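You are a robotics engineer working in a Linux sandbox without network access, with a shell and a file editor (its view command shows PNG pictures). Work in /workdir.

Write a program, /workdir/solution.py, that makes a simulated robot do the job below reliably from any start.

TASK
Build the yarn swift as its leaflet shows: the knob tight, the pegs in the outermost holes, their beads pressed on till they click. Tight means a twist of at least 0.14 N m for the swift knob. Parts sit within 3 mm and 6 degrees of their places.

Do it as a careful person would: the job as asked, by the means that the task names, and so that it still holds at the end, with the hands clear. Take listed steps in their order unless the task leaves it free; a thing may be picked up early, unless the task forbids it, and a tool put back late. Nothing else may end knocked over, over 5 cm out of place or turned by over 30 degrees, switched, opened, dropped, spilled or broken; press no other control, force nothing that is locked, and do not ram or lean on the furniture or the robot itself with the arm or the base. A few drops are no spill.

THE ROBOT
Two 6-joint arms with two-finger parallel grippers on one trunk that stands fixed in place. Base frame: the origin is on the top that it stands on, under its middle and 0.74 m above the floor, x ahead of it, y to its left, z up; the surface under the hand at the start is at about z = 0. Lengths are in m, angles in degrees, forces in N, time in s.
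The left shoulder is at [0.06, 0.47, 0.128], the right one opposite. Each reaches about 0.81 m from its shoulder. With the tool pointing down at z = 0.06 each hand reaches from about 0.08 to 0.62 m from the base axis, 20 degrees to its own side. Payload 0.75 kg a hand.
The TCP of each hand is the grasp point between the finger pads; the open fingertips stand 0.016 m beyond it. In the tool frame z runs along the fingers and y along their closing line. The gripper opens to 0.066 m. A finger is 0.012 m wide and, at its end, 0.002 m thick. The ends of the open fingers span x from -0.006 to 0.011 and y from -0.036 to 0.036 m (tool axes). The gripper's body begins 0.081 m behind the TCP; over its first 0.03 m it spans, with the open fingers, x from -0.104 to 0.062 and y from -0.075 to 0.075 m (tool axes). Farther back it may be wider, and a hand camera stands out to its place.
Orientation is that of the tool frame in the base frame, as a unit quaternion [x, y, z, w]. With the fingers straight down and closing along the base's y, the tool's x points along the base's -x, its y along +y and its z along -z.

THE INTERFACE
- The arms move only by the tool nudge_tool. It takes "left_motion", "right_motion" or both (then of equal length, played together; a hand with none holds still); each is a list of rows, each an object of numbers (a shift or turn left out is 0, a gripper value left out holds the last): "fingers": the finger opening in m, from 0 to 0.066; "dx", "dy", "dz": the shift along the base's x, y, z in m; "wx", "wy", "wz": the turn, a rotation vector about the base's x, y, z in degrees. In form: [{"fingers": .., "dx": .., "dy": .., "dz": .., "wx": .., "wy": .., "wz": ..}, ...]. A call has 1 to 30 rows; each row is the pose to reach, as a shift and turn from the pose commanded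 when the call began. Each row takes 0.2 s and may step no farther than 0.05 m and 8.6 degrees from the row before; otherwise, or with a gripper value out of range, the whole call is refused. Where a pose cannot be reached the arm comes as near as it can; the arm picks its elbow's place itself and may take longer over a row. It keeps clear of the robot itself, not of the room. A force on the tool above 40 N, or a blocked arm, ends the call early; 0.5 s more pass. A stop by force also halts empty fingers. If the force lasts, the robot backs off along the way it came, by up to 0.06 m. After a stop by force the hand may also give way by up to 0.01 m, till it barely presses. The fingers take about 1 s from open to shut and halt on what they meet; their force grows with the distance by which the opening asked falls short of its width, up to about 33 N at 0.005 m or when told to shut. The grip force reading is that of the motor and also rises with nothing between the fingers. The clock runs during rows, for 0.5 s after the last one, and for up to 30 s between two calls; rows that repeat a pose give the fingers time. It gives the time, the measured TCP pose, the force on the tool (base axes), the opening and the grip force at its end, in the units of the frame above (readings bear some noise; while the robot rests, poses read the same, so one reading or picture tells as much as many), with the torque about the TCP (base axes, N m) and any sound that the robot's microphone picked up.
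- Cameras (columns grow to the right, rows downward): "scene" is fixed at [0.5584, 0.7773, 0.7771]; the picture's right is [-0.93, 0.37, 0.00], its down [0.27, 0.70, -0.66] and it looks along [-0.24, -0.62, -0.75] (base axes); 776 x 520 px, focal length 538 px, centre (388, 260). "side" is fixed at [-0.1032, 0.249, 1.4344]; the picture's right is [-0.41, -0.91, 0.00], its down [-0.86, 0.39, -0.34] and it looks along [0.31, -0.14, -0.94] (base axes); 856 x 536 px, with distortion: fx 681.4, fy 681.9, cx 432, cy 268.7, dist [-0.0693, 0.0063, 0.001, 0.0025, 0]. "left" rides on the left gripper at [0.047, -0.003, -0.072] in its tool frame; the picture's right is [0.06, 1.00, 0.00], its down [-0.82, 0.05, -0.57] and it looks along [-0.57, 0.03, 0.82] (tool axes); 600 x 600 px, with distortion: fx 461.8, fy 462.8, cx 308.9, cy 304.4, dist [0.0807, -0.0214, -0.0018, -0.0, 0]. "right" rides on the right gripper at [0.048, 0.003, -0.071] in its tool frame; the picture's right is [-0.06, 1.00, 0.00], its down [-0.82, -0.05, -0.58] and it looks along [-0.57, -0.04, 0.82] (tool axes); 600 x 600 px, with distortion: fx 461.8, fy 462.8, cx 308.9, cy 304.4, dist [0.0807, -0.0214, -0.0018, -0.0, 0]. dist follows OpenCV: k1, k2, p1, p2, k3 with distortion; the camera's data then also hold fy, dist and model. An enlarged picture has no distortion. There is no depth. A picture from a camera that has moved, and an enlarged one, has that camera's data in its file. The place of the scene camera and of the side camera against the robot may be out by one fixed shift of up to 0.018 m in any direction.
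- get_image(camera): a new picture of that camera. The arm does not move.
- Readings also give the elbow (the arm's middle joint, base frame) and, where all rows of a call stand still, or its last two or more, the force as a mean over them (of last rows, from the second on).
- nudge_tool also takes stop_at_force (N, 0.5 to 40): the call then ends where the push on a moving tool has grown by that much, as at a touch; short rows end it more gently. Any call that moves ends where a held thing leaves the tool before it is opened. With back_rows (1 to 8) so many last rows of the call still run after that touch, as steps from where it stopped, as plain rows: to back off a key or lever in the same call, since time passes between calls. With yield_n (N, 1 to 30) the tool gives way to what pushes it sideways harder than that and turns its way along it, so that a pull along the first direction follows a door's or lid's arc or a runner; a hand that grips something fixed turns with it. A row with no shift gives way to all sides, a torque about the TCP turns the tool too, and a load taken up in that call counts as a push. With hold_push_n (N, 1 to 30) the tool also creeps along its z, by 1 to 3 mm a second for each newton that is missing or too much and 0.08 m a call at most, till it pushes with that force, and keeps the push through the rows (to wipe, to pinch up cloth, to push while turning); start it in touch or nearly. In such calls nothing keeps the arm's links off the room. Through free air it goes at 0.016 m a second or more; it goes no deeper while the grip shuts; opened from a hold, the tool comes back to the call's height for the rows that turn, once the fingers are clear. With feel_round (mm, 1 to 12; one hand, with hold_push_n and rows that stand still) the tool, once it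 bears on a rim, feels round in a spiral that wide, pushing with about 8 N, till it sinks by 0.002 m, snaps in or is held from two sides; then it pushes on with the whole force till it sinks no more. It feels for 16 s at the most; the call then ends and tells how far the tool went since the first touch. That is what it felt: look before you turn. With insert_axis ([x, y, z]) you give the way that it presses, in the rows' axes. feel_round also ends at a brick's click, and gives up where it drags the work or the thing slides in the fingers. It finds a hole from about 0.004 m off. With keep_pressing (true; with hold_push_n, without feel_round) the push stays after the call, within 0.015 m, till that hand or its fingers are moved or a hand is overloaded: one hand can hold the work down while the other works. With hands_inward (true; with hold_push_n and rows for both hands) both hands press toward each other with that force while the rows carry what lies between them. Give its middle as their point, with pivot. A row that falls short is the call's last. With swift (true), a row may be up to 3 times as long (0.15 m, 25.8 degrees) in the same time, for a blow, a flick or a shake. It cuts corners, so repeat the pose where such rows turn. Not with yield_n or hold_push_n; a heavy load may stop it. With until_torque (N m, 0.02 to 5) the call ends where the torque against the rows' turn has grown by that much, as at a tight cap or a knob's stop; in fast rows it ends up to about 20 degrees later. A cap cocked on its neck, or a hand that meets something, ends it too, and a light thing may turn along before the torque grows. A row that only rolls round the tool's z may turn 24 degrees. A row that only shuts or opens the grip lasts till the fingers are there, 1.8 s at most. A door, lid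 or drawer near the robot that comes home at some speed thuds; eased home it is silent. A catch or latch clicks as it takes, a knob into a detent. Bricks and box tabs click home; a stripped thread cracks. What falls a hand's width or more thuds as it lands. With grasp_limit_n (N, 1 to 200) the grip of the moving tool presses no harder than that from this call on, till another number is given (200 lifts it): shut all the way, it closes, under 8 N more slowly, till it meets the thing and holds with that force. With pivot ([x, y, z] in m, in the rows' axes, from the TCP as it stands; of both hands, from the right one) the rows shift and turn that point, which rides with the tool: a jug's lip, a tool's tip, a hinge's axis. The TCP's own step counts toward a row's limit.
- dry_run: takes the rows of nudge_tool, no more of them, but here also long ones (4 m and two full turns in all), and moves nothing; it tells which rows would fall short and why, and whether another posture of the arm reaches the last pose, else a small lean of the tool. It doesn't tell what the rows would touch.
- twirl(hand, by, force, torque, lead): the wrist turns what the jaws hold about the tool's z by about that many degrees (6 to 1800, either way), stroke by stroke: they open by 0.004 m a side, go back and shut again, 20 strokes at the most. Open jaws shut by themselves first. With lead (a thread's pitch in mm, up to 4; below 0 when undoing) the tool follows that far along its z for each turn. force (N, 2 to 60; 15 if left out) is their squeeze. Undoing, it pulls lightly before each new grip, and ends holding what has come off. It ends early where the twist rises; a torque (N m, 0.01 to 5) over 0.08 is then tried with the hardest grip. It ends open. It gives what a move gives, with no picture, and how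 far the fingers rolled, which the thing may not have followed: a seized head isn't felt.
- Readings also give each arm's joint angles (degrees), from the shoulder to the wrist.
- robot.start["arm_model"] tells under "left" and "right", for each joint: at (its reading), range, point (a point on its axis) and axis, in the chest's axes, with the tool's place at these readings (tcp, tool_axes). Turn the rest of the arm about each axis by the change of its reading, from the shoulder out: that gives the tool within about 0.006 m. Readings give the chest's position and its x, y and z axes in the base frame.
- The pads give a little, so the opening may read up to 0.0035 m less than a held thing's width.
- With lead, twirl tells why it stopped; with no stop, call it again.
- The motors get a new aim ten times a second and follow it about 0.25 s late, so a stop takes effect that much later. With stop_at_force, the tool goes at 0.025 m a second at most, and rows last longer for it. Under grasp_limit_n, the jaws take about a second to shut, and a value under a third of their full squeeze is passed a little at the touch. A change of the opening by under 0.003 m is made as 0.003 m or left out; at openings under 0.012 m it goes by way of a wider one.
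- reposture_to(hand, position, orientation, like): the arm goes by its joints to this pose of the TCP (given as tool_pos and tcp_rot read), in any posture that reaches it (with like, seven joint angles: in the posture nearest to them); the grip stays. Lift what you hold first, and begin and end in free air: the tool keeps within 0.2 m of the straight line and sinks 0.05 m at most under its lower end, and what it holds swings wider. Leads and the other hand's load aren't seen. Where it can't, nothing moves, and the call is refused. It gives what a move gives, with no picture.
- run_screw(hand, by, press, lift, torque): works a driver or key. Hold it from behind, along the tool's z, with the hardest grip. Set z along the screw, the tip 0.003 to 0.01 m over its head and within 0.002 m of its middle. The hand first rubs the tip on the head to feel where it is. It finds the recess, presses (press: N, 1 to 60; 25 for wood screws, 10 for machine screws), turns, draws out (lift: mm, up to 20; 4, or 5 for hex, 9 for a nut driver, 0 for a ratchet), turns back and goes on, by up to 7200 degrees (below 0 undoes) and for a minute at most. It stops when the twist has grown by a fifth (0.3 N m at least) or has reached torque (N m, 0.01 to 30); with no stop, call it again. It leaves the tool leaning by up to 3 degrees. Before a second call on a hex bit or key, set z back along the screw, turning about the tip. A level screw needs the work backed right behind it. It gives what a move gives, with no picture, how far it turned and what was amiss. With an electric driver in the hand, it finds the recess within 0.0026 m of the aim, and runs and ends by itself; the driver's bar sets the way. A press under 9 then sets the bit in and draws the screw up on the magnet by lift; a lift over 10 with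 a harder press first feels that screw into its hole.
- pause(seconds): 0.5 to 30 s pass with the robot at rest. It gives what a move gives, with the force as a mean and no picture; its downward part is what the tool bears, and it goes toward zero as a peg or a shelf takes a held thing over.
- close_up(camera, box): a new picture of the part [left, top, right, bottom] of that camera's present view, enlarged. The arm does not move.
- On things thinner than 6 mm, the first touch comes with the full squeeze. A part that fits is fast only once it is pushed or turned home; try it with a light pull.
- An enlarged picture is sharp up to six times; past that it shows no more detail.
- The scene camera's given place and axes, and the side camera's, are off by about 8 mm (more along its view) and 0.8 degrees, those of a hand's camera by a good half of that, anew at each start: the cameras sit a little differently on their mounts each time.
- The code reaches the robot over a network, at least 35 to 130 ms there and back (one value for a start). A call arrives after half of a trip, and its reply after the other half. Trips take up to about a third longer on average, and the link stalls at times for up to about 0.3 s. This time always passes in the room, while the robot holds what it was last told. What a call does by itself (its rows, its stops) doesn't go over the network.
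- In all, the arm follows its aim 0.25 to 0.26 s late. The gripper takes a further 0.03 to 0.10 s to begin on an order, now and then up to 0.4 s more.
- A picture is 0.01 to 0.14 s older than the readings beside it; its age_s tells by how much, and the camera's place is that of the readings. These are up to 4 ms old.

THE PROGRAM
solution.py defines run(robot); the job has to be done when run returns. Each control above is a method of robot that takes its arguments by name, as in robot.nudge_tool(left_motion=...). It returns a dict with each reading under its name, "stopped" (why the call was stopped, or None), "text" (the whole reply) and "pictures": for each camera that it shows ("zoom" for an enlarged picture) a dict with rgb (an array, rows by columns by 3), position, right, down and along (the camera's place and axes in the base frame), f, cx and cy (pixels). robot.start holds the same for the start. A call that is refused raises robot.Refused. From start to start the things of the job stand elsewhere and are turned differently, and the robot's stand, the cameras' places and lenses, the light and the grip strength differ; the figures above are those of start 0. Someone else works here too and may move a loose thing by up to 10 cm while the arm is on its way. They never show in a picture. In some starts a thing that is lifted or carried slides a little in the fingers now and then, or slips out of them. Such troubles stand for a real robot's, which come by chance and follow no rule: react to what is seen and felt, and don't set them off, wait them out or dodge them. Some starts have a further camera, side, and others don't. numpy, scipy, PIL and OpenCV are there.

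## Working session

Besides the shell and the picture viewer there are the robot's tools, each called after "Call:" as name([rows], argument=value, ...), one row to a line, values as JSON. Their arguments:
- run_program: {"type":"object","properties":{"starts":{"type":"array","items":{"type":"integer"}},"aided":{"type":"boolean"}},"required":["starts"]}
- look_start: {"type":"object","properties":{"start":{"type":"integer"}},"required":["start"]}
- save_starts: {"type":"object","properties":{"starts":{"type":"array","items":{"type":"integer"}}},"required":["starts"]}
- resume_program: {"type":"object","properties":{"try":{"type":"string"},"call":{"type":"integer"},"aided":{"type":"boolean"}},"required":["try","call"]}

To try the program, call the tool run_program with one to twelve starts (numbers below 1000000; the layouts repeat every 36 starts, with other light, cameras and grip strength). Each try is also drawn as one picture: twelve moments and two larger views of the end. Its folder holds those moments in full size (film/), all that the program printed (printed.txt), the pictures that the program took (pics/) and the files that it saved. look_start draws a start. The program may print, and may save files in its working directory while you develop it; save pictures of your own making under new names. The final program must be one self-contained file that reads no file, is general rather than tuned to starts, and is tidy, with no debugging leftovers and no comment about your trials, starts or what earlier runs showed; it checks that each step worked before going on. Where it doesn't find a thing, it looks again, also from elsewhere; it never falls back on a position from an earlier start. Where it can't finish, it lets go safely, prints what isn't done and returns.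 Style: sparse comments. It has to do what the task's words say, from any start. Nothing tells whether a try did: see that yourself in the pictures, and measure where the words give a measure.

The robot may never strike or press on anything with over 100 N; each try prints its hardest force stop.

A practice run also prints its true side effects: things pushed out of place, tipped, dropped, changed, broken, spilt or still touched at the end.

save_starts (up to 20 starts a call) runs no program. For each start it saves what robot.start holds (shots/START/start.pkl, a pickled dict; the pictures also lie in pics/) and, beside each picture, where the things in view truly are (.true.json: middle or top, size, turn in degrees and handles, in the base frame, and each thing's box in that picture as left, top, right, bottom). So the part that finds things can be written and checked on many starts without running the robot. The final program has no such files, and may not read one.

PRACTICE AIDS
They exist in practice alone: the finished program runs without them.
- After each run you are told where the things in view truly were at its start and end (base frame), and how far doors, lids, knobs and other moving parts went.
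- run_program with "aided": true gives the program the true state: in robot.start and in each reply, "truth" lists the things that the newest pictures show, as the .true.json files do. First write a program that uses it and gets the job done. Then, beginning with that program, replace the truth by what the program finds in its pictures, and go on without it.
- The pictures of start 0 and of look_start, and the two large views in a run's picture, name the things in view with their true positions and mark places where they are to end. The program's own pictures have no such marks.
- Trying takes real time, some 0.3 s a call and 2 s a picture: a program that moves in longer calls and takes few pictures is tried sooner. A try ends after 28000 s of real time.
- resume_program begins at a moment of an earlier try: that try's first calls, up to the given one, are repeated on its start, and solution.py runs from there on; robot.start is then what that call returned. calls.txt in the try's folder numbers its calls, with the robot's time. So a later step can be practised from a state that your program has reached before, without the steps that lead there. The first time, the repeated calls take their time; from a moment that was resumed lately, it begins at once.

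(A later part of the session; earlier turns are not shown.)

Call:
run_program(starts=[21,25,26,13,28,29,30,31], aided=true)

```text
start 21: the program ran to its end; ended at 371 s after 249 calls; force stops 0; side effects: none; picture: runs/041_start21/film.png
truly, at the start (base frame, m): swift foot middle [0.435, 0.132, 0.059], turned -90.0 degrees; turned column middle [0.126, -0.269, 0.025], turned -60.0 degrees; bearing ring middle [0.225, 0.135, 0.005], turned -155.0 degrees; brass collar middle [0.296, 0.139, 0.005], turned -15.0 degrees; teal swift arm middle [0.237, 0.261, 0.008], turned 0.0 degrees; orange swift arm middle [0.271, 0.347, 0.008], turned 1.0 degrees; swift peg middle [0.281, -0.03, 0.054], turned -96.0 degrees; swift peg middle [0.276, -0.079, 0.054], turned -96.0 degrees; swift peg middle [0.27, -0.129, 0.054], turned -96.0 degrees; swift peg middle [0.265, -0.179, 0.054], turned -96.0 degrees; swift knob middle [0.045, -0.128, 0.01], turned -36.0 degrees; peg bead middle [0.336, 0.187, 0.012], turned -153.0 degrees; peg bead middle [0.262, 0.034, 0.012], turned 12.0 degrees; peg bead middle [0.411, -0.06, 0.012], turned -113.0 degrees; peg bead middle [0.389, -0.366, 0.012], turned 44.0 degrees; peg holder middle [0.273, -0.104, 0.01], turned -96.0 degrees
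truly, at the end (base frame, m): swift foot middle [0.206, 0.105, 0.059], turned -17.0 degrees; turned column middle [0.206, 0.105, 0.047], turned 82.0 degrees; bearing ring middle [0.206, 0.106, 0.077], turned 147.0 degrees; brass collar middle [0.479, 0.259, 0.005], turned 30.0 degrees; teal swift arm middle [0.24, 0.19, 0.008], turned -7.0 degrees; orange swift arm middle [0.271, 0.347, 0.008], turned 1.0 degrees; swift peg middle [0.281, -0.03, 0.054], turned -96.0 degrees; swift peg middle [0.276, -0.079, 0.054], turned -96.0 degrees; swift peg middle [0.27, -0.129, 0.054], turned -96.0 degrees; swift peg middle [0.265, -0.179, 0.054], turned -96.0 degrees; swift knob middle [-0.024, 0.121, 0.01], turned -32.0 degrees; peg bead middle [0.375, -0.139, 0.012], turned -66.0 degrees; peg bead middle [0.156, -0.12, 0.012], turned 0.0 degrees; peg bead middle [0.411, -0.06, 0.012], turned -113.0 degrees; peg bead middle [0.389, -0.366, 0.012], turned 44.0 degrees; yellow round brick middle [0.216, 0.603, 0.012], turned -86.0 degrees
Stopped, as the teal arm is out of reach. Not done: mount the teal arm, mount the orange arm, mount the collar, mount the knob, tighten the knob, set the pegs, press on the beads, check the pegs.
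cpu 44 s, 249 calls, 3 mounted ['186 dropped teal arm tb=', '201 the teal arm is out of reach tb=', '209 the teal arm is out of reach tb=', '217 the teal arm is out of reach tb=', '225 the teal arm is out of reach tb=', '233 the teal arm is out of reach tb=', '241 the teal arm is out of reach tb=']

start 25: the program ran to its end; ended at 1149 s after 749 calls; force stops 0; side effects: none; picture: runs/041_start25/film.png
truly, at the start (base frame, m): swift foot middle [0.216, 0.027, 0.059], turned -13.0 degrees; turned column middle [0.162, -0.219, 0.025], turned 129.0 degrees; bearing ring middle [0.311, -0.394, 0.005], turned -155.0 degrees; brass collar middle [0.106, -0.32, 0.005], turned -178.0 degrees; teal swift arm middle [0.224, 0.309, 0.008], turned 180.0 degrees; orange swift arm middle [0.465, 0.249, 0.008], turned -3.0 degrees; swift peg middle [0.381, -0.129, 0.054], turned -114.0 degrees; swift peg middle [0.361, -0.175, 0.054], turned -114.0 degrees; swift peg middle [0.341, -0.22, 0.054], turned -114.0 degrees; swift peg middle [0.321, -0.266, 0.054], turned -114.0 degrees; swift knob middle [0.471, -0.342, 0.01], turned 69.0 degrees; peg bead middle [0.236, -0.158, 0.012], turned -24.0 degrees; peg bead middle [0.353, 0.01, 0.012], turned -91.0 degrees; peg bead middle [0.171, -0.287, 0.012], turned 28.0 degrees; peg bead middle [0.359, -0.034, 0.012], turned 88.0 degrees; black two-by-two sloped brick middle [0.348, 0.491, 0.012], turned 89.0 degrees
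truly, at the end (base frame, m): swift foot middle [0.216, 0.027, 0.059], turned -13.0 degrees; turned column middle [0.217, 0.027, 0.047], turned 128.0 degrees; bearing ring middle [0.217, 0.027, 0.077], turned -113.0 degrees; brass collar middle [0.217, 0.027, 0.102], turned 178.0 degrees; teal swift arm middle [0.216, 0.027, 0.089], turned 155.0 degrees; orange swift arm middle [0.216, 0.027, 0.089], turned -115.0 degrees; swift peg middle [0.381, -0.129, 0.054], turned -114.0 degrees; swift peg middle [0.361, -0.175, 0.054], turned -114.0 degrees; swift peg middle [0.341, -0.22, 0.054], turned -114.0 degrees; swift peg middle [0.321, -0.266, 0.054], turned -114.0 degrees; swift knob middle [0.053, -0.137, 0.01], turned -83.0 degrees; peg bead middle [0.254, -0.195, 0.012], turned 37.0 degrees; peg bead middle [0.411, 0.164, 0.012], turned -76.0 degrees; peg bead middle [0.171, -0.287, 0.012], turned 28.0 degrees; peg bead middle [0.437, -0.254, 0.012], turned 28.0 degrees; yellow round brick middle [0.216, 0.503, 0.012], turned -86.0 degrees
Stopped, as the knob would not go on. Not done: mount the knob, tighten the knob, set the pegs, press on the beads, check the pegs.
cpu 80 s, 749 calls, 6 mounted ['125 dropped ring tb=', '217 dropped knob tb=', '346 the knob would not go on tb=', '421 the knob would not go on tb=', '501 the knob would not go on tb=', '576 the knob would not go on tb=', '654 the knob would not go on tb=', '730 the knob would not go on tb=']

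start 26: the program ran to its end; ended at 479 s after 328 calls; force stops 0; side effects: none; picture: runs/041_start26/film.png
truly, at the start (base frame, m): swift foot middle [0.195, 0.07, 0.059], turned -90.0 degrees; turned column middle [0.2, -0.093, 0.025], turned 42.0 degrees; bearing ring middle [0.076, -0.136, 0.005], turned -75.0 degrees; brass collar middle [0.255, -0.204, 0.005], turned 3.0 degrees; teal swift arm middle [0.197, 0.231, 0.008], turned -166.0 degrees; orange swift arm middle [0.357, 0.411, 0.008], turned 5.0 degrees; swift peg middle [0.337, -0.121, 0.054], turned -97.0 degrees; swift peg middle [0.331, -0.171, 0.054], turned -97.0 degrees; swift peg middle [0.324, -0.22, 0.054], turned -97.0 degrees; swift peg middle [0.318, -0.27, 0.054], turned -97.0 degrees; swift knob middle [0.345, -0.036, 0.01], turned -114.0 degrees; peg bead middle [0.117, -0.242, 0.012], turned 8.0 degrees; peg bead middle [0.159, -0.291, 0.012], turned -90.0 degrees; peg bead middle [0.295, 0.067, 0.012], turned 84.0 degrees; peg bead middle [0.083, 0.142, 0.012], turned -71.0 degrees; white two-by-two brick middle [0.316, 0.555, 0.012], turned 87.0 degrees
truly, at the end (base frame, m): swift foot middle [0.24, 0.017, 0.059], turned -82.0 degrees; turned column middle [0.24, 0.017, 0.047], turned 60.0 degrees; bearing ring middle [0.24, 0.017, 0.077], turned -90.0 degrees; brass collar middle [0.26, -0.029, 0.018], turned 28.0 degrees; teal swift arm middle [0.24, 0.017, 0.089], turned 159.0 degrees; orange swift arm middle [0.24, 0.017, 0.089], turned -110.0 degrees; swift peg middle [0.337, -0.121, 0.054], turned -97.0 degrees; swift peg middle [0.331, -0.171, 0.054], turned -97.0 degrees; swift peg middle [0.324, -0.22, 0.054], turned -97.0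 degrees; swift peg middle [0.318, -0.27, 0.054], turned -97.0 degrees; swift knob middle [0.436, -0.281, 0.01], turned -175.0 degrees; peg bead middle [0.117, -0.242, 0.012], turned 8.0 degrees; peg bead middle [0.159, -0.291, 0.012], turned -90.0 degrees; peg bead middle [0.439, 0.298, 0.012], turned 101.0 degrees; peg bead middle [0.083, 0.142, 0.012], turned -71.0 degrees; white two-by-two brick middle [0.316, 0.555, 0.012], turned 87.0 degrees
Stopped, as the collar is out of reach. Not done: mount the collar, mount the knob, tighten the knob, set the pegs, press on the beads, check the pegs.
cpu 66 s, 328 calls, 5 mounted ['173 dropped orange arm tb=', '217 dropped collar tb=', '250 the collar is out of reach tb=', '264 the collar is out of reach tb=', '278 the collar is out of reach tb=', '292 the collar is out of reach tb=', '306 the collar is out of reach tb=', '320 the collar is out of reach tb=']

start 13: the program ran to its end; ended at 4350 s after 1760 calls; force stops 0; side effects: none; picture: runs/041_start13/film.png
truly, at the start (base frame, m): swift foot middle [0.274, -0.023, 0.059], turned -89.0 degrees; turned column middle [0.089, -0.245, 0.025], turned -19.0 degrees; bearing ring middle [0.391, 0.038, 0.005], turned -66.0 degrees; brass collar middle [0.273, -0.123, 0.005], turned -90.0 degrees; teal swift arm middle [0.213, 0.168, 0.008], turned 26.0 degrees; orange swift arm middle [0.3, 0.297, 0.008], turned -178.0 degrees; swift peg middle [0.417, -0.189, 0.054], turned -130.0 degrees; swift peg middle [0.385, -0.227, 0.054], turned -130.0 degrees; swift peg middle [0.353, -0.266, 0.054], turned -130.0 degrees; swift peg middle [0.321, -0.304, 0.054], turned -130.0 degrees; swift knob middle [0.401, -0.469, 0.01], turned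 2.0 degrees; peg bead middle [0.201, -0.343, 0.012], turned -175.0 degrees; peg bead middle [0.143, -0.161, 0.012], turned 60.0 degrees; peg bead middle [0.214, -0.194, 0.012], turned -119.0 degrees; peg bead middle [0.55, -0.348, 0.012], turned 122.0 degrees; white two-by-two brick middle [0.416, 0.455, 0.012], turned 87.0 degrees
truly, at the end (base frame, m): swift foot middle [0.266, 0.0, 0.059], turned -98.0 degrees; turned column middle [0.266, 0.001, 0.047], turned 19.0 degrees; bearing ring middle [0.265, 0.0, 0.077], turned -147.0 degrees; brass collar middle [0.266, 0.0, 0.102], turned 102.0 degrees; teal swift arm middle [0.266, 0.001, 0.089], turned -179.0 degrees; orange swift arm middle [0.266, 0.0, 0.089], turned -89.0 degrees; swift peg middle [0.291, -0.206, 0.008], turned -151.0 degrees; swift peg middle [0.265, 0.15, 0.131], turned 46.0 degrees; swift peg middle [0.116, -0.001, 0.13], turned 136.0 degrees; swift peg middle [0.268, -0.15, 0.131], turned -87.0 degrees; swift knob middle [0.266, 0.0, 0.117], turned -41.0 degrees; peg bead middle [0.201, -0.343, 0.012], turned -175.0 degrees; peg bead middle [0.143, -0.161, 0.012], turned 60.0 degrees; peg bead middle [0.214, -0.194, 0.012], turned -119.0 degrees; peg bead middle [0.55, -0.348, 0.012], turned 122.0 degrees; yellow round brick middle [0.216, 0.503, 0.012], turned -86.0 degrees
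Stopped, as the peg was not found. Not done: set the pegs, press on the beads, check the pegs.
cpu 877 s, 1760 calls, 10 mounted ['87 dropped column tb=', '273 dropped knob tb=', '476 dropped peg tb=', '666 the peg was not found tb=', '765 the peg was not found tb=', '937 the peg was not found tb=', '1158 the peg was not found tb=', '1257 the peg was not found tb=']

start 28: the program ran to its end; ended at 1571 s after 972 calls; force stops 0; side effects: none; picture: runs/041_start28/film.png
truly, at the start (base frame, m): swift foot middle [0.314, 0.098, 0.059], turned -60.0 degrees; turned column middle [0.186, 0.023, 0.025], turned -172.0 degrees; bearing ring middle [0.229, -0.204, 0.005], turned -69.0 degrees; brass collar middle [0.453, -0.324, 0.005], turned 56.0 degrees; teal swift arm middle [0.272, 0.302, 0.008], turned 5.0 degrees; orange swift arm middle [0.342, 0.43, 0.008], turned 1.0 degrees; swift peg middle [0.385, -0.081, 0.054], turned -82.0 degrees; swift peg middle [0.392, -0.131, 0.054], turned -82.0 degrees; swift peg middle [0.399, -0.18, 0.054], turned -82.0 degrees; swift peg middle [0.406, -0.23, 0.054], turned -82.0 degrees; swift knob middle [0.455, -0.007, 0.01], turned 154.0 degrees; peg bead middle [0.445, 0.123, 0.012], turned 165.0 degrees; peg bead middle [0.285, -0.139, 0.012], turned -61.0 degrees; peg bead middle [0.001, -0.152, 0.012], turned -61.0 degrees; peg bead middle [0.255, -0.058, 0.012], turned -159.0 degrees; white two-by-two brick middle [0.416, 0.555, 0.012], turned 87.0 degrees
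truly, at the end (base frame, m): swift foot middle [0.245, 0.017, 0.059], turned -75.0 degrees; turned column middle [0.246, 0.017, 0.047], turned 115.0 degrees; bearing ring middle [0.245, 0.017, 0.077], turned -116.0 degrees; brass collar middle [0.245, 0.017, 0.102], turned -29.0 degrees; teal swift arm middle [0.245, 0.017, 0.089], turned 89.0 degrees; orange swift arm middle [0.245, 0.017, 0.089], turned 179.0 degrees; swift peg middle [0.095, 0.019, 0.13], turned 134.0 degrees; swift peg middle [0.244, -0.133, 0.131], turned -136.0 degrees; swift peg middle [0.395, 0.015, 0.131], turned -17.0 degrees; swift peg middle [0.247, 0.167, 0.131], turned 104.0 degrees; swift knob middle [0.245, 0.017, 0.117], turned -54.0 degrees; peg bead middle [0.08, 0.176, 0.012], turned -158.0 degrees; peg bead middle [0.095, 0.019, 0.179], turned -80.0 degrees; peg bead middle [0.244, -0.133, 0.179], turned -143.0 degrees; peg bead middle [0.247, 0.167, 0.179], turned 0.0 degrees; yellow round brick middle [0.216, 0.603, 0.012], turned -86.0 degrees
Stopped, as the bead is not seen in the fingers. Not done: press on the beads, check the pegs.
cpu 153 s, 972 calls, 14 mounted ['132 dropped column tb=', '249 dropped orange arm tb=', '581 dropped bead tb=', '770 the bead is not seen in the fingers tb=', '843 the bead is not seen in the fingers tb=', '866 the bead is not seen in the fingers tb=', '889 the bead is not seen in the fingers tb=', '912 the bead is not seen in the fingers tb=']

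start 29: the program ran to its end; ended at 551 s after 380 calls; force stops 0; side effects: none; picture: runs/041_start29/film.png
truly, at the start (base frame, m): swift foot middle [0.382, 0.117, 0.059], turned -69.0 degrees; turned column middle [0.243, -0.05, 0.025], turned -120.0 degrees; bearing ring middle [0.252, -0.237, 0.005], turned -142.0 degrees; brass collar middle [0.253, -0.169, 0.005], turned -7.0 degrees; teal swift arm middle [0.298, 0.279, 0.008], turned 1.0 degrees; orange swift arm middle [0.488, 0.37, 0.008], turned -7.0 degrees; swift peg middle [0.41, -0.075, 0.054], turned -90.0 degrees; swift peg middle [0.41, -0.125, 0.054], turned -90.0 degrees; swift peg middle [0.41, -0.175, 0.054], turned -90.0 degrees; swift peg middle [0.41, -0.225, 0.054], turned -90.0 degrees; swift knob middle [0.327, -0.234, 0.01], turned -109.0 degrees; peg bead middle [0.406, -0.29, 0.012], turned 116.0 degrees; peg bead middle [0.155, -0.08, 0.012], turned -67.0 degrees; peg bead middle [0.14, -0.363, 0.012], turned -77.0 degrees; peg bead middle [0.43, -0.005, 0.012], turned 53.0 degrees; peg holder middle [0.41, -0.15, 0.01], turned -90.0 degrees
truly, at the end (base frame, m): swift foot middle [0.241, 0.014, 0.059], turned -64.0 degrees; turned column middle [0.241, 0.014, 0.047], turned -69.0 degrees; bearing ring middle [0.241, 0.014, 0.077], turned -140.0 degrees; brass collar middle [0.241, 0.014, 0.102], turned -23.0 degrees; teal swift arm middle [0.241, 0.014, 0.089], turned -92.0 degrees; orange swift arm middle [0.241, 0.014, 0.089], turned -180.0 degrees; swift peg middle [0.41, -0.075, 0.054], turned -90.0 degrees; swift peg middle [0.41, -0.125, 0.054], turned -90.0 degrees; swift peg middle [0.41, -0.175, 0.054], turned -90.0 degrees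; swift peg middle [0.41, -0.225, 0.054], turned -90.0 degrees; swift knob middle [0.25, -0.013, 0.107], turned 92.0 degrees; peg bead middle [0.406, -0.29, 0.012], turned 116.0 degrees; peg bead middle [0.079, -0.139, 0.012], turned -83.0 degrees; peg bead middle [0.14, -0.363, 0.012], turned -77.0 degrees; peg bead middle [0.498, -0.303, 0.012], turned -37.0 degrees; yellow round brick middle [0.216, 0.603, 0.012], turned -86.0 degrees
Stopped, as the knob is out of reach. Not done: mount the knob, tighten the knob, set the pegs, press on the beads, check the pegs.
cpu 65 s, 380 calls, 6 mounted ['164 dropped ring tb=', '273 dropped knob tb=', '302 the knob is out of reach tb=', '316 the knob is out of reach tb=', '330 the knob is out of reach tb=', '344 the knob is out of reach tb=', '358 the knob is out of reach tb=', '372 the knob is out of reach tb=']

start 30: the program ran to its end; ended at 1357 s after 865 calls; force stops 0; side effects: none; picture: runs/041_start30/film.png
truly, at the start (base frame, m): swift foot middle [0.236, 0.088, 0.059], turned 8.0 degrees; turned column middle [0.151, -0.058, 0.025], turned -163.0 degrees; bearing ring middle [0.208, -0.329, 0.005], turned -163.0 degrees; brass collar middle [0.444, -0.305, 0.005], turned -8.0 degrees; teal swift arm middle [0.388, 0.258, 0.008], turned -3.0 degrees; orange swift arm middle [0.431, 0.344, 0.008], turned -10.0 degrees; swift peg middle [0.451, 0.003, 0.054], turned -103.0 degrees; swift peg middle [0.44, -0.046, 0.054], turned -103.0 degrees; swift peg middle [0.428, -0.095, 0.054], turned -103.0 degrees; swift peg middle [0.417, -0.144, 0.054], turned -103.0 degrees; swift knob middle [0.217, -0.215, 0.01], turned 144.0 degrees; peg bead middle [0.259, -0.138, 0.012],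 turned -75.0 degrees; peg bead middle [0.35, -0.067, 0.012], turned -115.0 degrees; peg bead middle [0.353, 0.184, 0.012], turned -118.0 degrees; peg bead middle [0.22, -0.046, 0.012], turned -118.0 degrees; peg holder middle [0.434, -0.071, 0.01], turned -103.0 degrees
truly, at the end (base frame, m): swift foot middle [0.245, 0.025, 0.059], turned -3.0 degrees; turned column middle [0.245, 0.025, 0.047], turned -167.0 degrees; bearing ring middle [0.245, 0.026, 0.077], turned 113.0 degrees; teal swift arm middle [0.245, 0.025, 0.089], turned -179.0 degrees; orange swift arm middle [0.245, 0.026, 0.089], turned 91.0 degrees; swift peg middle [0.244, 0.176, 0.131], turned 46.0 degrees; swift peg middle [0.096, 0.023, 0.131], turned 136.0 degrees; swift peg middle [0.248, -0.124, 0.13], turned -133.0 degrees; swift peg middle [0.395, 0.027, 0.131], turned -15.0 degrees; swift knob middle [0.245, 0.025, 0.117], turned 1.0 degrees; peg bead middle [0.248, -0.124, 0.179], turned -66.0 degrees; peg bead middle [0.395, 0.027, 0.179], turned -136.0 degrees; peg bead middle [0.096, 0.023, 0.179], turned -35.0 degrees; peg bead middle [0.244, 0.176, 0.179], turned 90.0 degrees; yellow round brick middle [0.216, 0.603, 0.012], turned -86.0 degrees; black two-by-two sloped brick middle [0.348, 0.591, 0.012], turned 89.0 degrees
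cpu 114 s, 865 calls, 15 mounted ['176 dropped teal arm tb=', '241 dropped orange arm tb=', '311 dropped knob tb=', '476 the peg is not seen in the fingers tb=']

start 31: the program ran to its end; ended at 1424 s after 928 calls; force stops 0; side effects: none; picture: runs/041_start31/film.png
truly, at the start (base frame, m): swift foot middle [0.286, 0.039, 0.059], turned -91.0 degrees; turned column middle [0.114, 0.004, 0.025], turned -54.0 degrees; bearing ring middle [0.233, -0.119, 0.005], turned -51.0 degrees; brass collar middle [0.212, -0.325, 0.005], turned 81.0 degrees; teal swift arm middle [0.33, 0.202, 0.008], turned 163.0 degrees; orange swift arm middle [0.419, 0.345, 0.008], turned -6.0 degrees; swift peg middle [0.438, -0.079, 0.054], turned -93.0 degrees; swift peg middle [0.435, -0.128, 0.054], turned -93.0 degrees; swift peg middle [0.432, -0.178, 0.054], turned -93.0 degrees; swift peg middle [0.429, -0.228, 0.054], turned -93.0 degrees; swift knob middle [0.256, -0.245, 0.01], turned 121.0 degrees; peg bead middle [0.361, -0.142, 0.012], turned 88.0 degrees; peg bead middle [0.341, -0.069, 0.012], turned 46.0 degrees; peg bead middle [0.071, -0.241, 0.012], turned 56.0 degrees; peg bead middle [0.312, -0.17, 0.012], turned 2.0 degrees; white two-by-two brick middle [0.416, 0.555, 0.012], turned 87.0 degrees
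truly, at the end (base frame, m): swift foot middle [0.254, 0.009, 0.059], turned -104.0 degrees; turned column middle [0.254, 0.009, 0.047], turned -118.0 degrees; bearing ring middle [0.254, 0.009, 0.077], turned -117.0 degrees; brass collar middle [0.254, 0.009, 0.102], turned -14.0 degrees; teal swift arm middle [0.254, 0.009, 0.089], turned -90.0 degrees; orange swift arm middle [0.254, 0.009, 0.089], turned -180.0 degrees; swift peg middle [0.104, 0.009, 0.13], turned 133.0 degrees; swift peg middle [0.253, -0.141, 0.131], turned -134.0 degrees; swift peg middle [0.404, 0.009, 0.131], turned -45.0 degrees; swift peg middle [0.254, 0.159, 0.131], turned 92.0 degrees; swift knob middle [0.254, 0.009, 0.117], turned -40.0 degrees; peg bead middle [0.253, -0.141, 0.179], turned 113.0 degrees; peg bead middle [0.099, -0.162, 0.012], turned 5.0 degrees; peg bead middle [0.104, 0.009, 0.179], turned -71.0 degrees; peg bead middle [0.254, 0.159, 0.179], turned -65.0 degrees; yellow round brick middle [0.216, 0.603, 0.012], turned -86.0 degrees
Stopped, as the bead is not seen in the fingers. Not done: press on the beads, check the pegs.
cpu 126 s, 928 calls, 14 mounted ['120 dropped column tb=', '212 dropped orange arm tb=', '531 dropped bead tb=', '726 the bead is not seen in the fingers tb=', '741 the bead is not seen in the fingers tb=', '764 the bead is not seen in the fingers tb=', '787 the bead is not seen in the fingers tb=', '810 the bead is not seen in the fingers tb=']
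```

```bash
cd /workdir; t(){ awk -v a=$2 -v b=$3 '$1>=a && $1<=b' runs/041_start$1/trace.txt | grep -v " track \| aim \| lifted " | cut -c1-175; }; t 28 580 800 | grep -n "" | sed -n '1,6p;/76[0-9] /,$p' | head -24; echo; t 31 531 545; t 31 700 745; echo; t 25 217 300 | head -14
```

```text
1:581 917s FAILED dropped bead tb=
2:599 950s found bead [345.8,586.0,0.0] err[-4.2,9.0,0.0] tilt103/0.0 scores=[69.9,61.9]
3:602 959s confirm bead [139.5,-179.5,-0.0] err[2.5,3.5,0.0] tilt0/0.0 score=0.76 both=[0.8]
4:604 962s over bead [139.5,-179.5,-0.0] r g48.6 F[-1.8,-5.2,1.9] cost0.2 pitch0 miss=[-0.2,0.3,-0.6]
5:606 963s load bead [139.4,-180.3,0.8] err[3.4,3.7,0.8] tilt0/0.0 r g24.8 F[-3.0,-5.4,0.3] off[1.5,-0.8,18.0] met=0.85 moved=[0.7,-0.1,-0.8]
6:609 968s load bead [253.7,-435.7,279.4] err[5.5,5.4,1.3] tilt1/1.3 r g24.8 F[-0.8,2.5,-4.2] off[2.3,-0.9,17.2] met=0.92 moved=[0.4,0.9,0.4]
56:762 1189s over bead [346.8,584.5,0.0] l g47.9 F[-2.0,-0.8,-0.2] cost2.4 pitch0 miss=[-0.5,0.0,-0.8]
57:764 1190s load bead [345.7,583.4,7.1] err[-3.3,6.4,3.1] tilt103/0.0 l g22.8 F[-2.2,-0.7,0.1] off[1.9,-0.5,18.3] met=0.63 moved=[1.4,0.8,-7.1]
58:767 1196s load bead [252.5,436.2,287.6] err[-3.6,5.2,1.6] tilt103/0.6 l g22.4 F[0.5,-0.1,-4.7] off[3.3,0.3,11.2] met=0.62 moved=[-0.8,-0.7,0.5]
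59:770 1204s load bead [269.9,-10.0,291.5] err[0.0,7.3,-0.3] tilt169/69.8 l g22.4 F[-4.3,6.6,-2.3] off[2.5,-0.4,11.6] met=0.00 moved=[-0.0,0.0,0.0]
60:770 1204s FAILED the bead is not seen in the fingers tb=
61:779 1217s load bead [250.6,436.1,291.2] err[-4.5,5.2,3.2] tilt103/0.5 l g22.4 F[4.9,-1.4,4.5] off[2.5,-0.4,11.6] met=0.61 moved=[0.6,0.0,-1.2]
62:781 1219s load bead [253.5,435.4,288.4] err[-4.4,5.5,2.4] tilt103/0.3 l g22.4 F[-3.4,-1.1,-1.7] off[3.1,-0.4,10.4] met=0.63 moved=[0.0,0.3,-0.1]
63:785 1231s load bead [268.8,1.4,292.0] err[-1.2,21.7,0.1] tilt168/69.8 l g22.4 F[-1.6,3.3,0.1] off[3.1,-0.1,10.4] met=0.39 moved=[4.1,-0.7,-11.8]
64:786 1231s bore bead [268.9,1.0,293.9] score=0.29 way=[0.9,-0.4,-0.2]
65:786 1231s load bead [279.5,7.7,294.1] err[-1.2,21.7,0.1] tilt168/80.3 l g22.4 F[-1.6,3.3,0.1] off[7.4,10.0,-8.0] unsure=False lean=63.19
66:790 1243s load bead [381.6,237.5,36.0] err[-1.0,8.0,2.4] tilt106/30.4 l g22.4 F[-9.1,5.3,0.9] off[7.4,10.0,-8.0] met=0.56 moved=[-4.9,0.7,12.2]
67:796 1250s put bead [385.2,242.9,11.5] l g22.4 F[-3.3,2.1,1.9] tilt=30 cost=1.10 miss=[-0.1,0.5,6.4] pitch=33.19
68:799 1253s confirm bead [377.4,237.1,2.7] err[12.9,11.6,0.1] tilt87/30.0 score=0.03 both=[0.0]

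531 804s FAILED dropped bead tb=
702 1026s seated bead [254.6,-141.7,162.8] err[0.5,2.8,-0.2] tilt2/2.6 met=0.93 d=[-0.6,-0.2,2.2]
713 1051s bore bead [293.8,-360.9,-1.8] score=0.00 way=[0.2,-0.2,1.0]
715 1056s confirm bead [294.3,-361.2,-1.8] err[2.3,2.8,-1.8] tilt0/0.0 score=0.68 both=[0.7]
718 1060s over bead [294.3,-361.2,-1.8] r g47.8 F[-2.8,0.8,-0.9] cost0.2 pitch0 miss=[-0.3,0.6,-0.6]
720 1061s load bead [293.1,-361.0,0.4] err[1.1,2.0,0.4] tilt0/0.0 r g24.5 F[-3.5,-1.7,-0.2] off[1.4,-1.2,18.8] met=0.81 moved=[0.9,0.8,-2.2]
723 1065s load bead [253.2,-436.2,281.1] err[1.1,1.8,0.1] tilt1/0.6 r g24.5 F[-0.1,0.9,-4.8] off[2.3,-0.4,16.7] met=0.87 moved=[0.3,0.3,0.0]
726 1074s load bead [271.1,11.9,293.9] err[-0.9,1.6,0.0] tilt70/69.9 r g24.5 F[-3.1,-5.9,-1.6] off[2.5,-0.1,16.7] met=0.00 moved=[-0.0,0.0,-0.0]
726 1074s FAILED the bead is not seen in the fingers tb=
735 1086s load bead [252.3,-436.7,283.9] err[1.2,2.3,0.9] tilt0/0.5 r g24.5 F[3.7,1.3,2.1] off[2.5,-0.1,16.7] met=0.88 moved=[-0.1,-0.2,0.1]
737 1088s load bead [255.7,-436.5,281.6] err[0.7,2.5,0.6] tilt0/0.1 r g24.5 F[-3.6,0.6,-5.4] off[2.5,-0.2,16.8] met=0.85 moved=[-0.2,0.1,-0.1]
741 1099s load bead [270.4,11.3,295.0] err[-0.6,2.0,1.0] tilt70/70.2 r g24.5 F[-1.9,-2.9,1.1] off[2.3,-0.2,16.6] met=0.00 moved=[0.0,-0.0,-0.0]
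741 1099s FAILED the bead is not seen in the fingers tb=

217 332s FAILED dropped knob tb=
233 361s found knob [295.4,-12.3,117.6] err[6.0,-3.3,0.6] tilt180/178.2 scores=[60.5,62.8,60.7,60.1,42.1,58.9]
240 380s bore knob [295.4,-12.3,117.6] score=3.24 way=[0.0,0.0,1.0]
242 388s confirm knob [295.7,-12.1,117.6] err[6.4,-3.1,0.6] tilt180/178.2 score=0.50 both=[0.5]
245 392s over knob [295.7,-12.1,117.6] r g55.0 F[2.6,3.3,2.3] cost20.2 pitch40 miss=[0.4,-0.5,-1.0]
247 393s load knob [296.1,-13.4,119.6] err[5.9,-3.9,2.7] tilt180/172.4 r g33.1 F[0.6,1.4,1.9] off[7.4,0.5,0.7] met=0.69 moved=[1.4,-0.9,-1.6]
250 398s load knob [39.9,-201.6,49.8] err[4.3,-2.6,2.8] tilt173/176.2 r g33.1 F[0.3,0.8,3.5] off[7.9,-0.4,-1.6] met=0.74 moved=[0.1,-0.3,1.0]
252 401s put knob [40.1,-199.4,21.8] r g33.1 F[0.8,-2.6,7.9] tilt=180 cost=1.31 miss=[0.0,0.5,0.5] pitch=28.75
255 403s confirm knob [41.1,-199.6,20.0] err[4.1,-2.6,0.0] tilt180/180.0 score=0.59 both=[0.6]
257 408s confirm knob [41.4,-198.2,20.0] err[4.4,-1.2,0.0] tilt180/180.0 score=0.33 both=[0.3]
260 412s over knob [41.4,-198.2,20.0] r g55.2 F[0.1,-4.2,2.0] cost20.0 pitch40 miss=[-0.3,0.8,-0.5]
262 413s load knob [40.6,-198.6,21.8] err[4.6,-1.6,1.8] tilt180/180.0 r g32.9 F[-0.1,-3.5,1.7] off[7.0,-0.8,1.0] met=0.70 moved=[1.7,0.6,-1.0]
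265 422s load knob [30.0,-195.7,47.0] err[4.0,-1.0,0.9] tilt90/90.5 r g32.2 F[-0.1,0.7,2.8] off[8.6,-0.2,0.0] met=0.68 moved=[-1.0,0.0,1.1]
266 423s put knob [29.8,-195.3,18.4] r g32.2 F[-1.7,0.1,2.5] tilt=90 cost=2.70 miss=[-1.2,0.4,1.5] pitch=50.63
```

```bash
cd /workdir; t(){ awk -v a=$2 -v b=$3 '$1>=a && $1<=b' runs/041_start$1/trace.txt | grep -v " track \| aim \| lifted " | cut -c1-175; }; t 25 267 365 | head -34; echo; t 28 745 761; echo;  t 13 476 670; t 21 186 201; t 26 217 250;t 29 273 302
```

```text
269 425s confirm knob [28.3,-199.3,16.8] err[4.4,-1.5,0.8] tilt90/90.0 score=0.37 both=[0.4]
272 436s confirm knob [28.4,-199.6,16.8] err[4.5,-1.9,0.8] tilt90/90.0 score=0.30 both=[0.3]
274 442s found knob [45.8,-206.8,16.8] err[3.4,-1.4,0.8] tilt90/90.0 scores=[49.3]
276 448s confirm knob [44.8,-207.0,16.8] err[2.7,-0.9,0.8] tilt90/90.0 score=0.47 both=[0.5]
278 451s over knob [44.8,-207.0,16.8] r g55.0 F[2.4,-3.9,1.8] cost6.9 pitch50 miss=[-0.0,0.6,-0.1]
280 452s load knob [44.2,-206.7,17.1] err[2.0,-0.6,1.1] tilt90/90.0 r g32.7 F[3.0,-4.8,1.6] off[-7.0,-0.1,16.8] met=0.61 moved=[0.2,-0.0,-0.7]
283 461s load knob [40.9,-200.7,31.6] err[4.9,-1.7,3.6] tilt179/0.2 r g32.7 F[-0.2,0.9,3.1] off[-6.8,-0.2,16.1] met=0.68 moved=[0.9,-0.3,-0.2]
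289 468s put knob [39.8,-200.4,3.7] r g32.7 F[1.1,2.7,2.0] tilt=0 cost=1.74 miss=[-0.2,-0.5,3.7] pitch=39.93
292 470s confirm knob [39.9,-201.6,0.0] err[4.9,-2.6,0.0] tilt180/0.0 score=0.37 both=[0.4]
294 474s confirm knob [39.6,-198.8,0.0] err[4.6,0.2,0.0] tilt180/0.0 score=0.43 both=[0.4]
296 477s over knob [39.6,-198.8,0.0] r g54.7 F[-0.8,-2.3,2.4] cost0.5 pitch0 miss=[-0.5,-0.6,-0.2]
298 478s load knob [39.6,-198.5,0.1] err[4.6,0.5,0.1] tilt180/0.0 r g32.9 F[0.1,-3.0,1.7] off[-0.7,-0.3,18.3] met=0.59 moved=[-0.3,-0.0,-0.1]
302 488s load knob [226.0,25.1,140.3] err[8.1,-2.9,3.3] tilt180/0.2 r g32.9 F[1.0,3.1,3.4] off[-1.0,-0.3,18.3] met=0.62 moved=[2.0,1.2,-2.5]
311 503s out knob [226.0,25.1,140.3] r g32.9 F[-1.4,-4.8,7.1] miss=[-0.4,-0.1,2.0] x=[7.0,7.1]
313 505s load knob [224.1,24.2,142.4] err[8.2,-2.7,3.4] tilt180/0.4 r g32.9 F[2.6,9.0,-1.0] off[1.0,0.9,15.8] met=0.60 moved=[0.3,-0.1,-1.3]
322 519s out knob [224.1,24.2,142.4] r g32.9 F[1.0,4.4,10.3] miss=[0.2,0.2,3.5] x=[7.0,7.1]
324 521s load knob [224.6,23.5,140.1] err[7.6,-2.5,3.1] tilt180/0.4 r g32.9 F[-3.6,-9.8,-4.4] off[1.3,0.8,14.4] met=0.57 moved=[-0.1,0.1,-0.1]
334 536s out knob [224.6,23.5,140.1] r g32.9 F[2.0,6.1,11.6] miss=[0.3,0.8,3.7] x=[7.0,7.2]
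336 538s load knob [223.7,24.6,141.7] err[7.7,-2.4,3.7] tilt180/0.3 r g32.9 F[-3.9,-12.4,-4.1] off[1.2,0.9,14.3] met=0.58 moved=[0.0,-0.3,-0.0]
345 552s out knob [223.7,24.6,141.7] r g32.9 F[-1.2,-0.8,8.6] miss=[0.4,0.5,3.8] x=[7.0,7.2]
346 554s FAILED the knob would not go on tb=
356 569s load knob [254.3,-435.1,285.6] err[2.2,-3.2,3.6] tilt179/0.8 r g32.9 F[4.4,1.3,3.3] off[1.3,0.6,14.3] met=0.62 moved=[-0.7,-1.4,0.3]
359 576s load knob [279.7,-400.8,30.9] err[2.7,-4.7,3.9] tilt180/0.3 r g32.4 F[0.1,-0.1,3.4] off[0.5,-0.8,14.5] met=0.61 moved=[0.4,-0.3,-0.0]
361 579s put knob [279.8,-399.0,4.0] r g32.4 F[-9.4,-2.6,15.9] tilt=0 cost=0.23 miss=[-0.1,1.1,1.4] pitch=0.54
364 581s confirm knob [282.7,-397.6,0.0] err[4.7,-3.6,0.0] tilt180/0.0 score=0.44 both=[0.4]

746 1152s seated bead [246.2,-130.3,164.1] err[2.2,5.3,1.1] tilt2/1.5 met=0.98 d=[-0.4,-0.4,1.2]
757 1178s bore bead [345.8,586.0,0.0] score=0.00 way=[0.2,-0.2,1.0]
759 1185s confirm bead [346.8,584.5,0.0] err[-3.2,7.5,0.0] tilt103/0.0 score=0.39 both=[0.4]

476 797s FAILED dropped peg tb=
494 827s found peg [321.2,-239.5,8.0] err[4.1,2.6,0.0] tilt91/90.0 scores=[19.9]
504 846s found peg [269.4,-167.3,8.6] err[4.2,2.4,0.1] tilt91/90.7 scores=[4.7,11.5,24.7,13.0,5.3,4.0,3.6,3.4,6.3,4.5,5.4,6.8,17.0,14.8,20.1,21.6,10.9,18.5,10.6,18.2,15.6,14.2
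515 886s found peg [321.3,-239.1,8.0] err[4.1,2.9,0.0] tilt91/90.0 scores=[24.6,19.3,15.7,20.5,15.9,14.2,16.5,13.7,12.9,7.9,13.6,4.2,6.1,22.2,18.2,15.0,15.7,15.1,12.5,17.6,13.
535 970s found peg [269.2,-167.4,8.6] err[4.0,2.3,-0.2] tilt91/91.0 scores=[30.1,20.4,11.9,18.9,18.3,16.3,15.8,2.5,4.3,33.5,-0.2,22.0,-1.7,16.0,19.5,16.3,12.0,12.9,13.7,-7.7,-
557 1064s found peg [303.8,-302.6,9.0] err[-16.2,2.4,-0.5] tilt0/0.0 scores=[35.7,-3.2,-1.5,-2.1,-5.4,-3.9,-1.1,-7.5,-3.8,-6.4,-0.4,-8.0,-8.0]
575 1130s found peg [301.5,-567.0,76.4] err[-27.7,-303.0,37.0] tilt0/70.9 scores=[21.9,35.5,15.3,33.5,23.8,28.2,31.9,35.7,20.5,30.4,25.1,27.6,24.8,18.8,31.3,30.2,23.8,40.7,25.
578 1162s confirm peg [302.1,-566.2,76.4] err[-27.2,-302.3,37.0] tilt0/70.9 score=0.00 both=[0.0,-0.0]
580 1167s found scores=[]
582 1172s found scores=[]
585 1181s found scores=[]
595 1194s found peg [319.7,-240.0,8.0] err[3.9,2.9,0.0] tilt91/90.0 scores=[21.4]
606 1214s found peg [320.0,-239.8,8.0] err[3.7,2.8,0.0] tilt91/90.0 scores=[27.1]
626 1283s found peg [320.3,-239.9,8.0] err[3.9,2.7,0.0] tilt91/90.0 scores=[27.3]
648 1361s found peg [258.3,12.3,9.0] err[-32.7,218.3,45.5] tilt91/0.0 scores=[27.4]
666 1419s found peg [363.2,-241.8,9.0] err[-20.8,-13.8,-0.5] tilt0/0.0 scores=[23.0]
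666 1419s FAILED the peg was not found tb=
186 302s FAILED dropped teal arm tb=
201 325s found teal arm [242.0,190.2,0.0] err[2.0,0.2,0.0] tilt0/0.0 scores=[84.0,75.8,40.4,62.0,31.6,75.8,76.0,40.0,76.0,63.6,62.4,75.7,46.8]
201 325s FAILED the teal arm is out of reach tb=
217 325s FAILED dropped collar tb=
233 354s found scores=[]
243 367s found collar [262.7,-26.6,13.2] err[2.9,1.7,-0.3] tilt9/8.8 scores=[29.5,37.6,43.6,71.4,42.7,32.4]
250 381s FAILED the collar is out of reach tb=
273 409s FAILED dropped knob tb=
289 440s found knob [260.6,-10.9,109.7] err[0.2,2.5,-2.1] tilt0/118.7 scores=[34.7,62.3,56.7,59.5,58.1,58.4,53.7]
295 454s bore knob [260.6,-10.9,109.7] score=0.00 way=[0.3,0.8,-0.5]
302 467s FAILED the knob is out of reach tb=
```

```bash
cd /workdir/dev; python3 rs.py s450 041:13 490 494 041:25 272 276 041:29 289 041:26 243 041:21 201 041:28 755 759 041:25 233 raw; python3 - <<'E'
import cv2
im=cv2.imread('/workdir/view/m.png');print(im.shape)
E
```

```text
(1350, 1800, 3)
```

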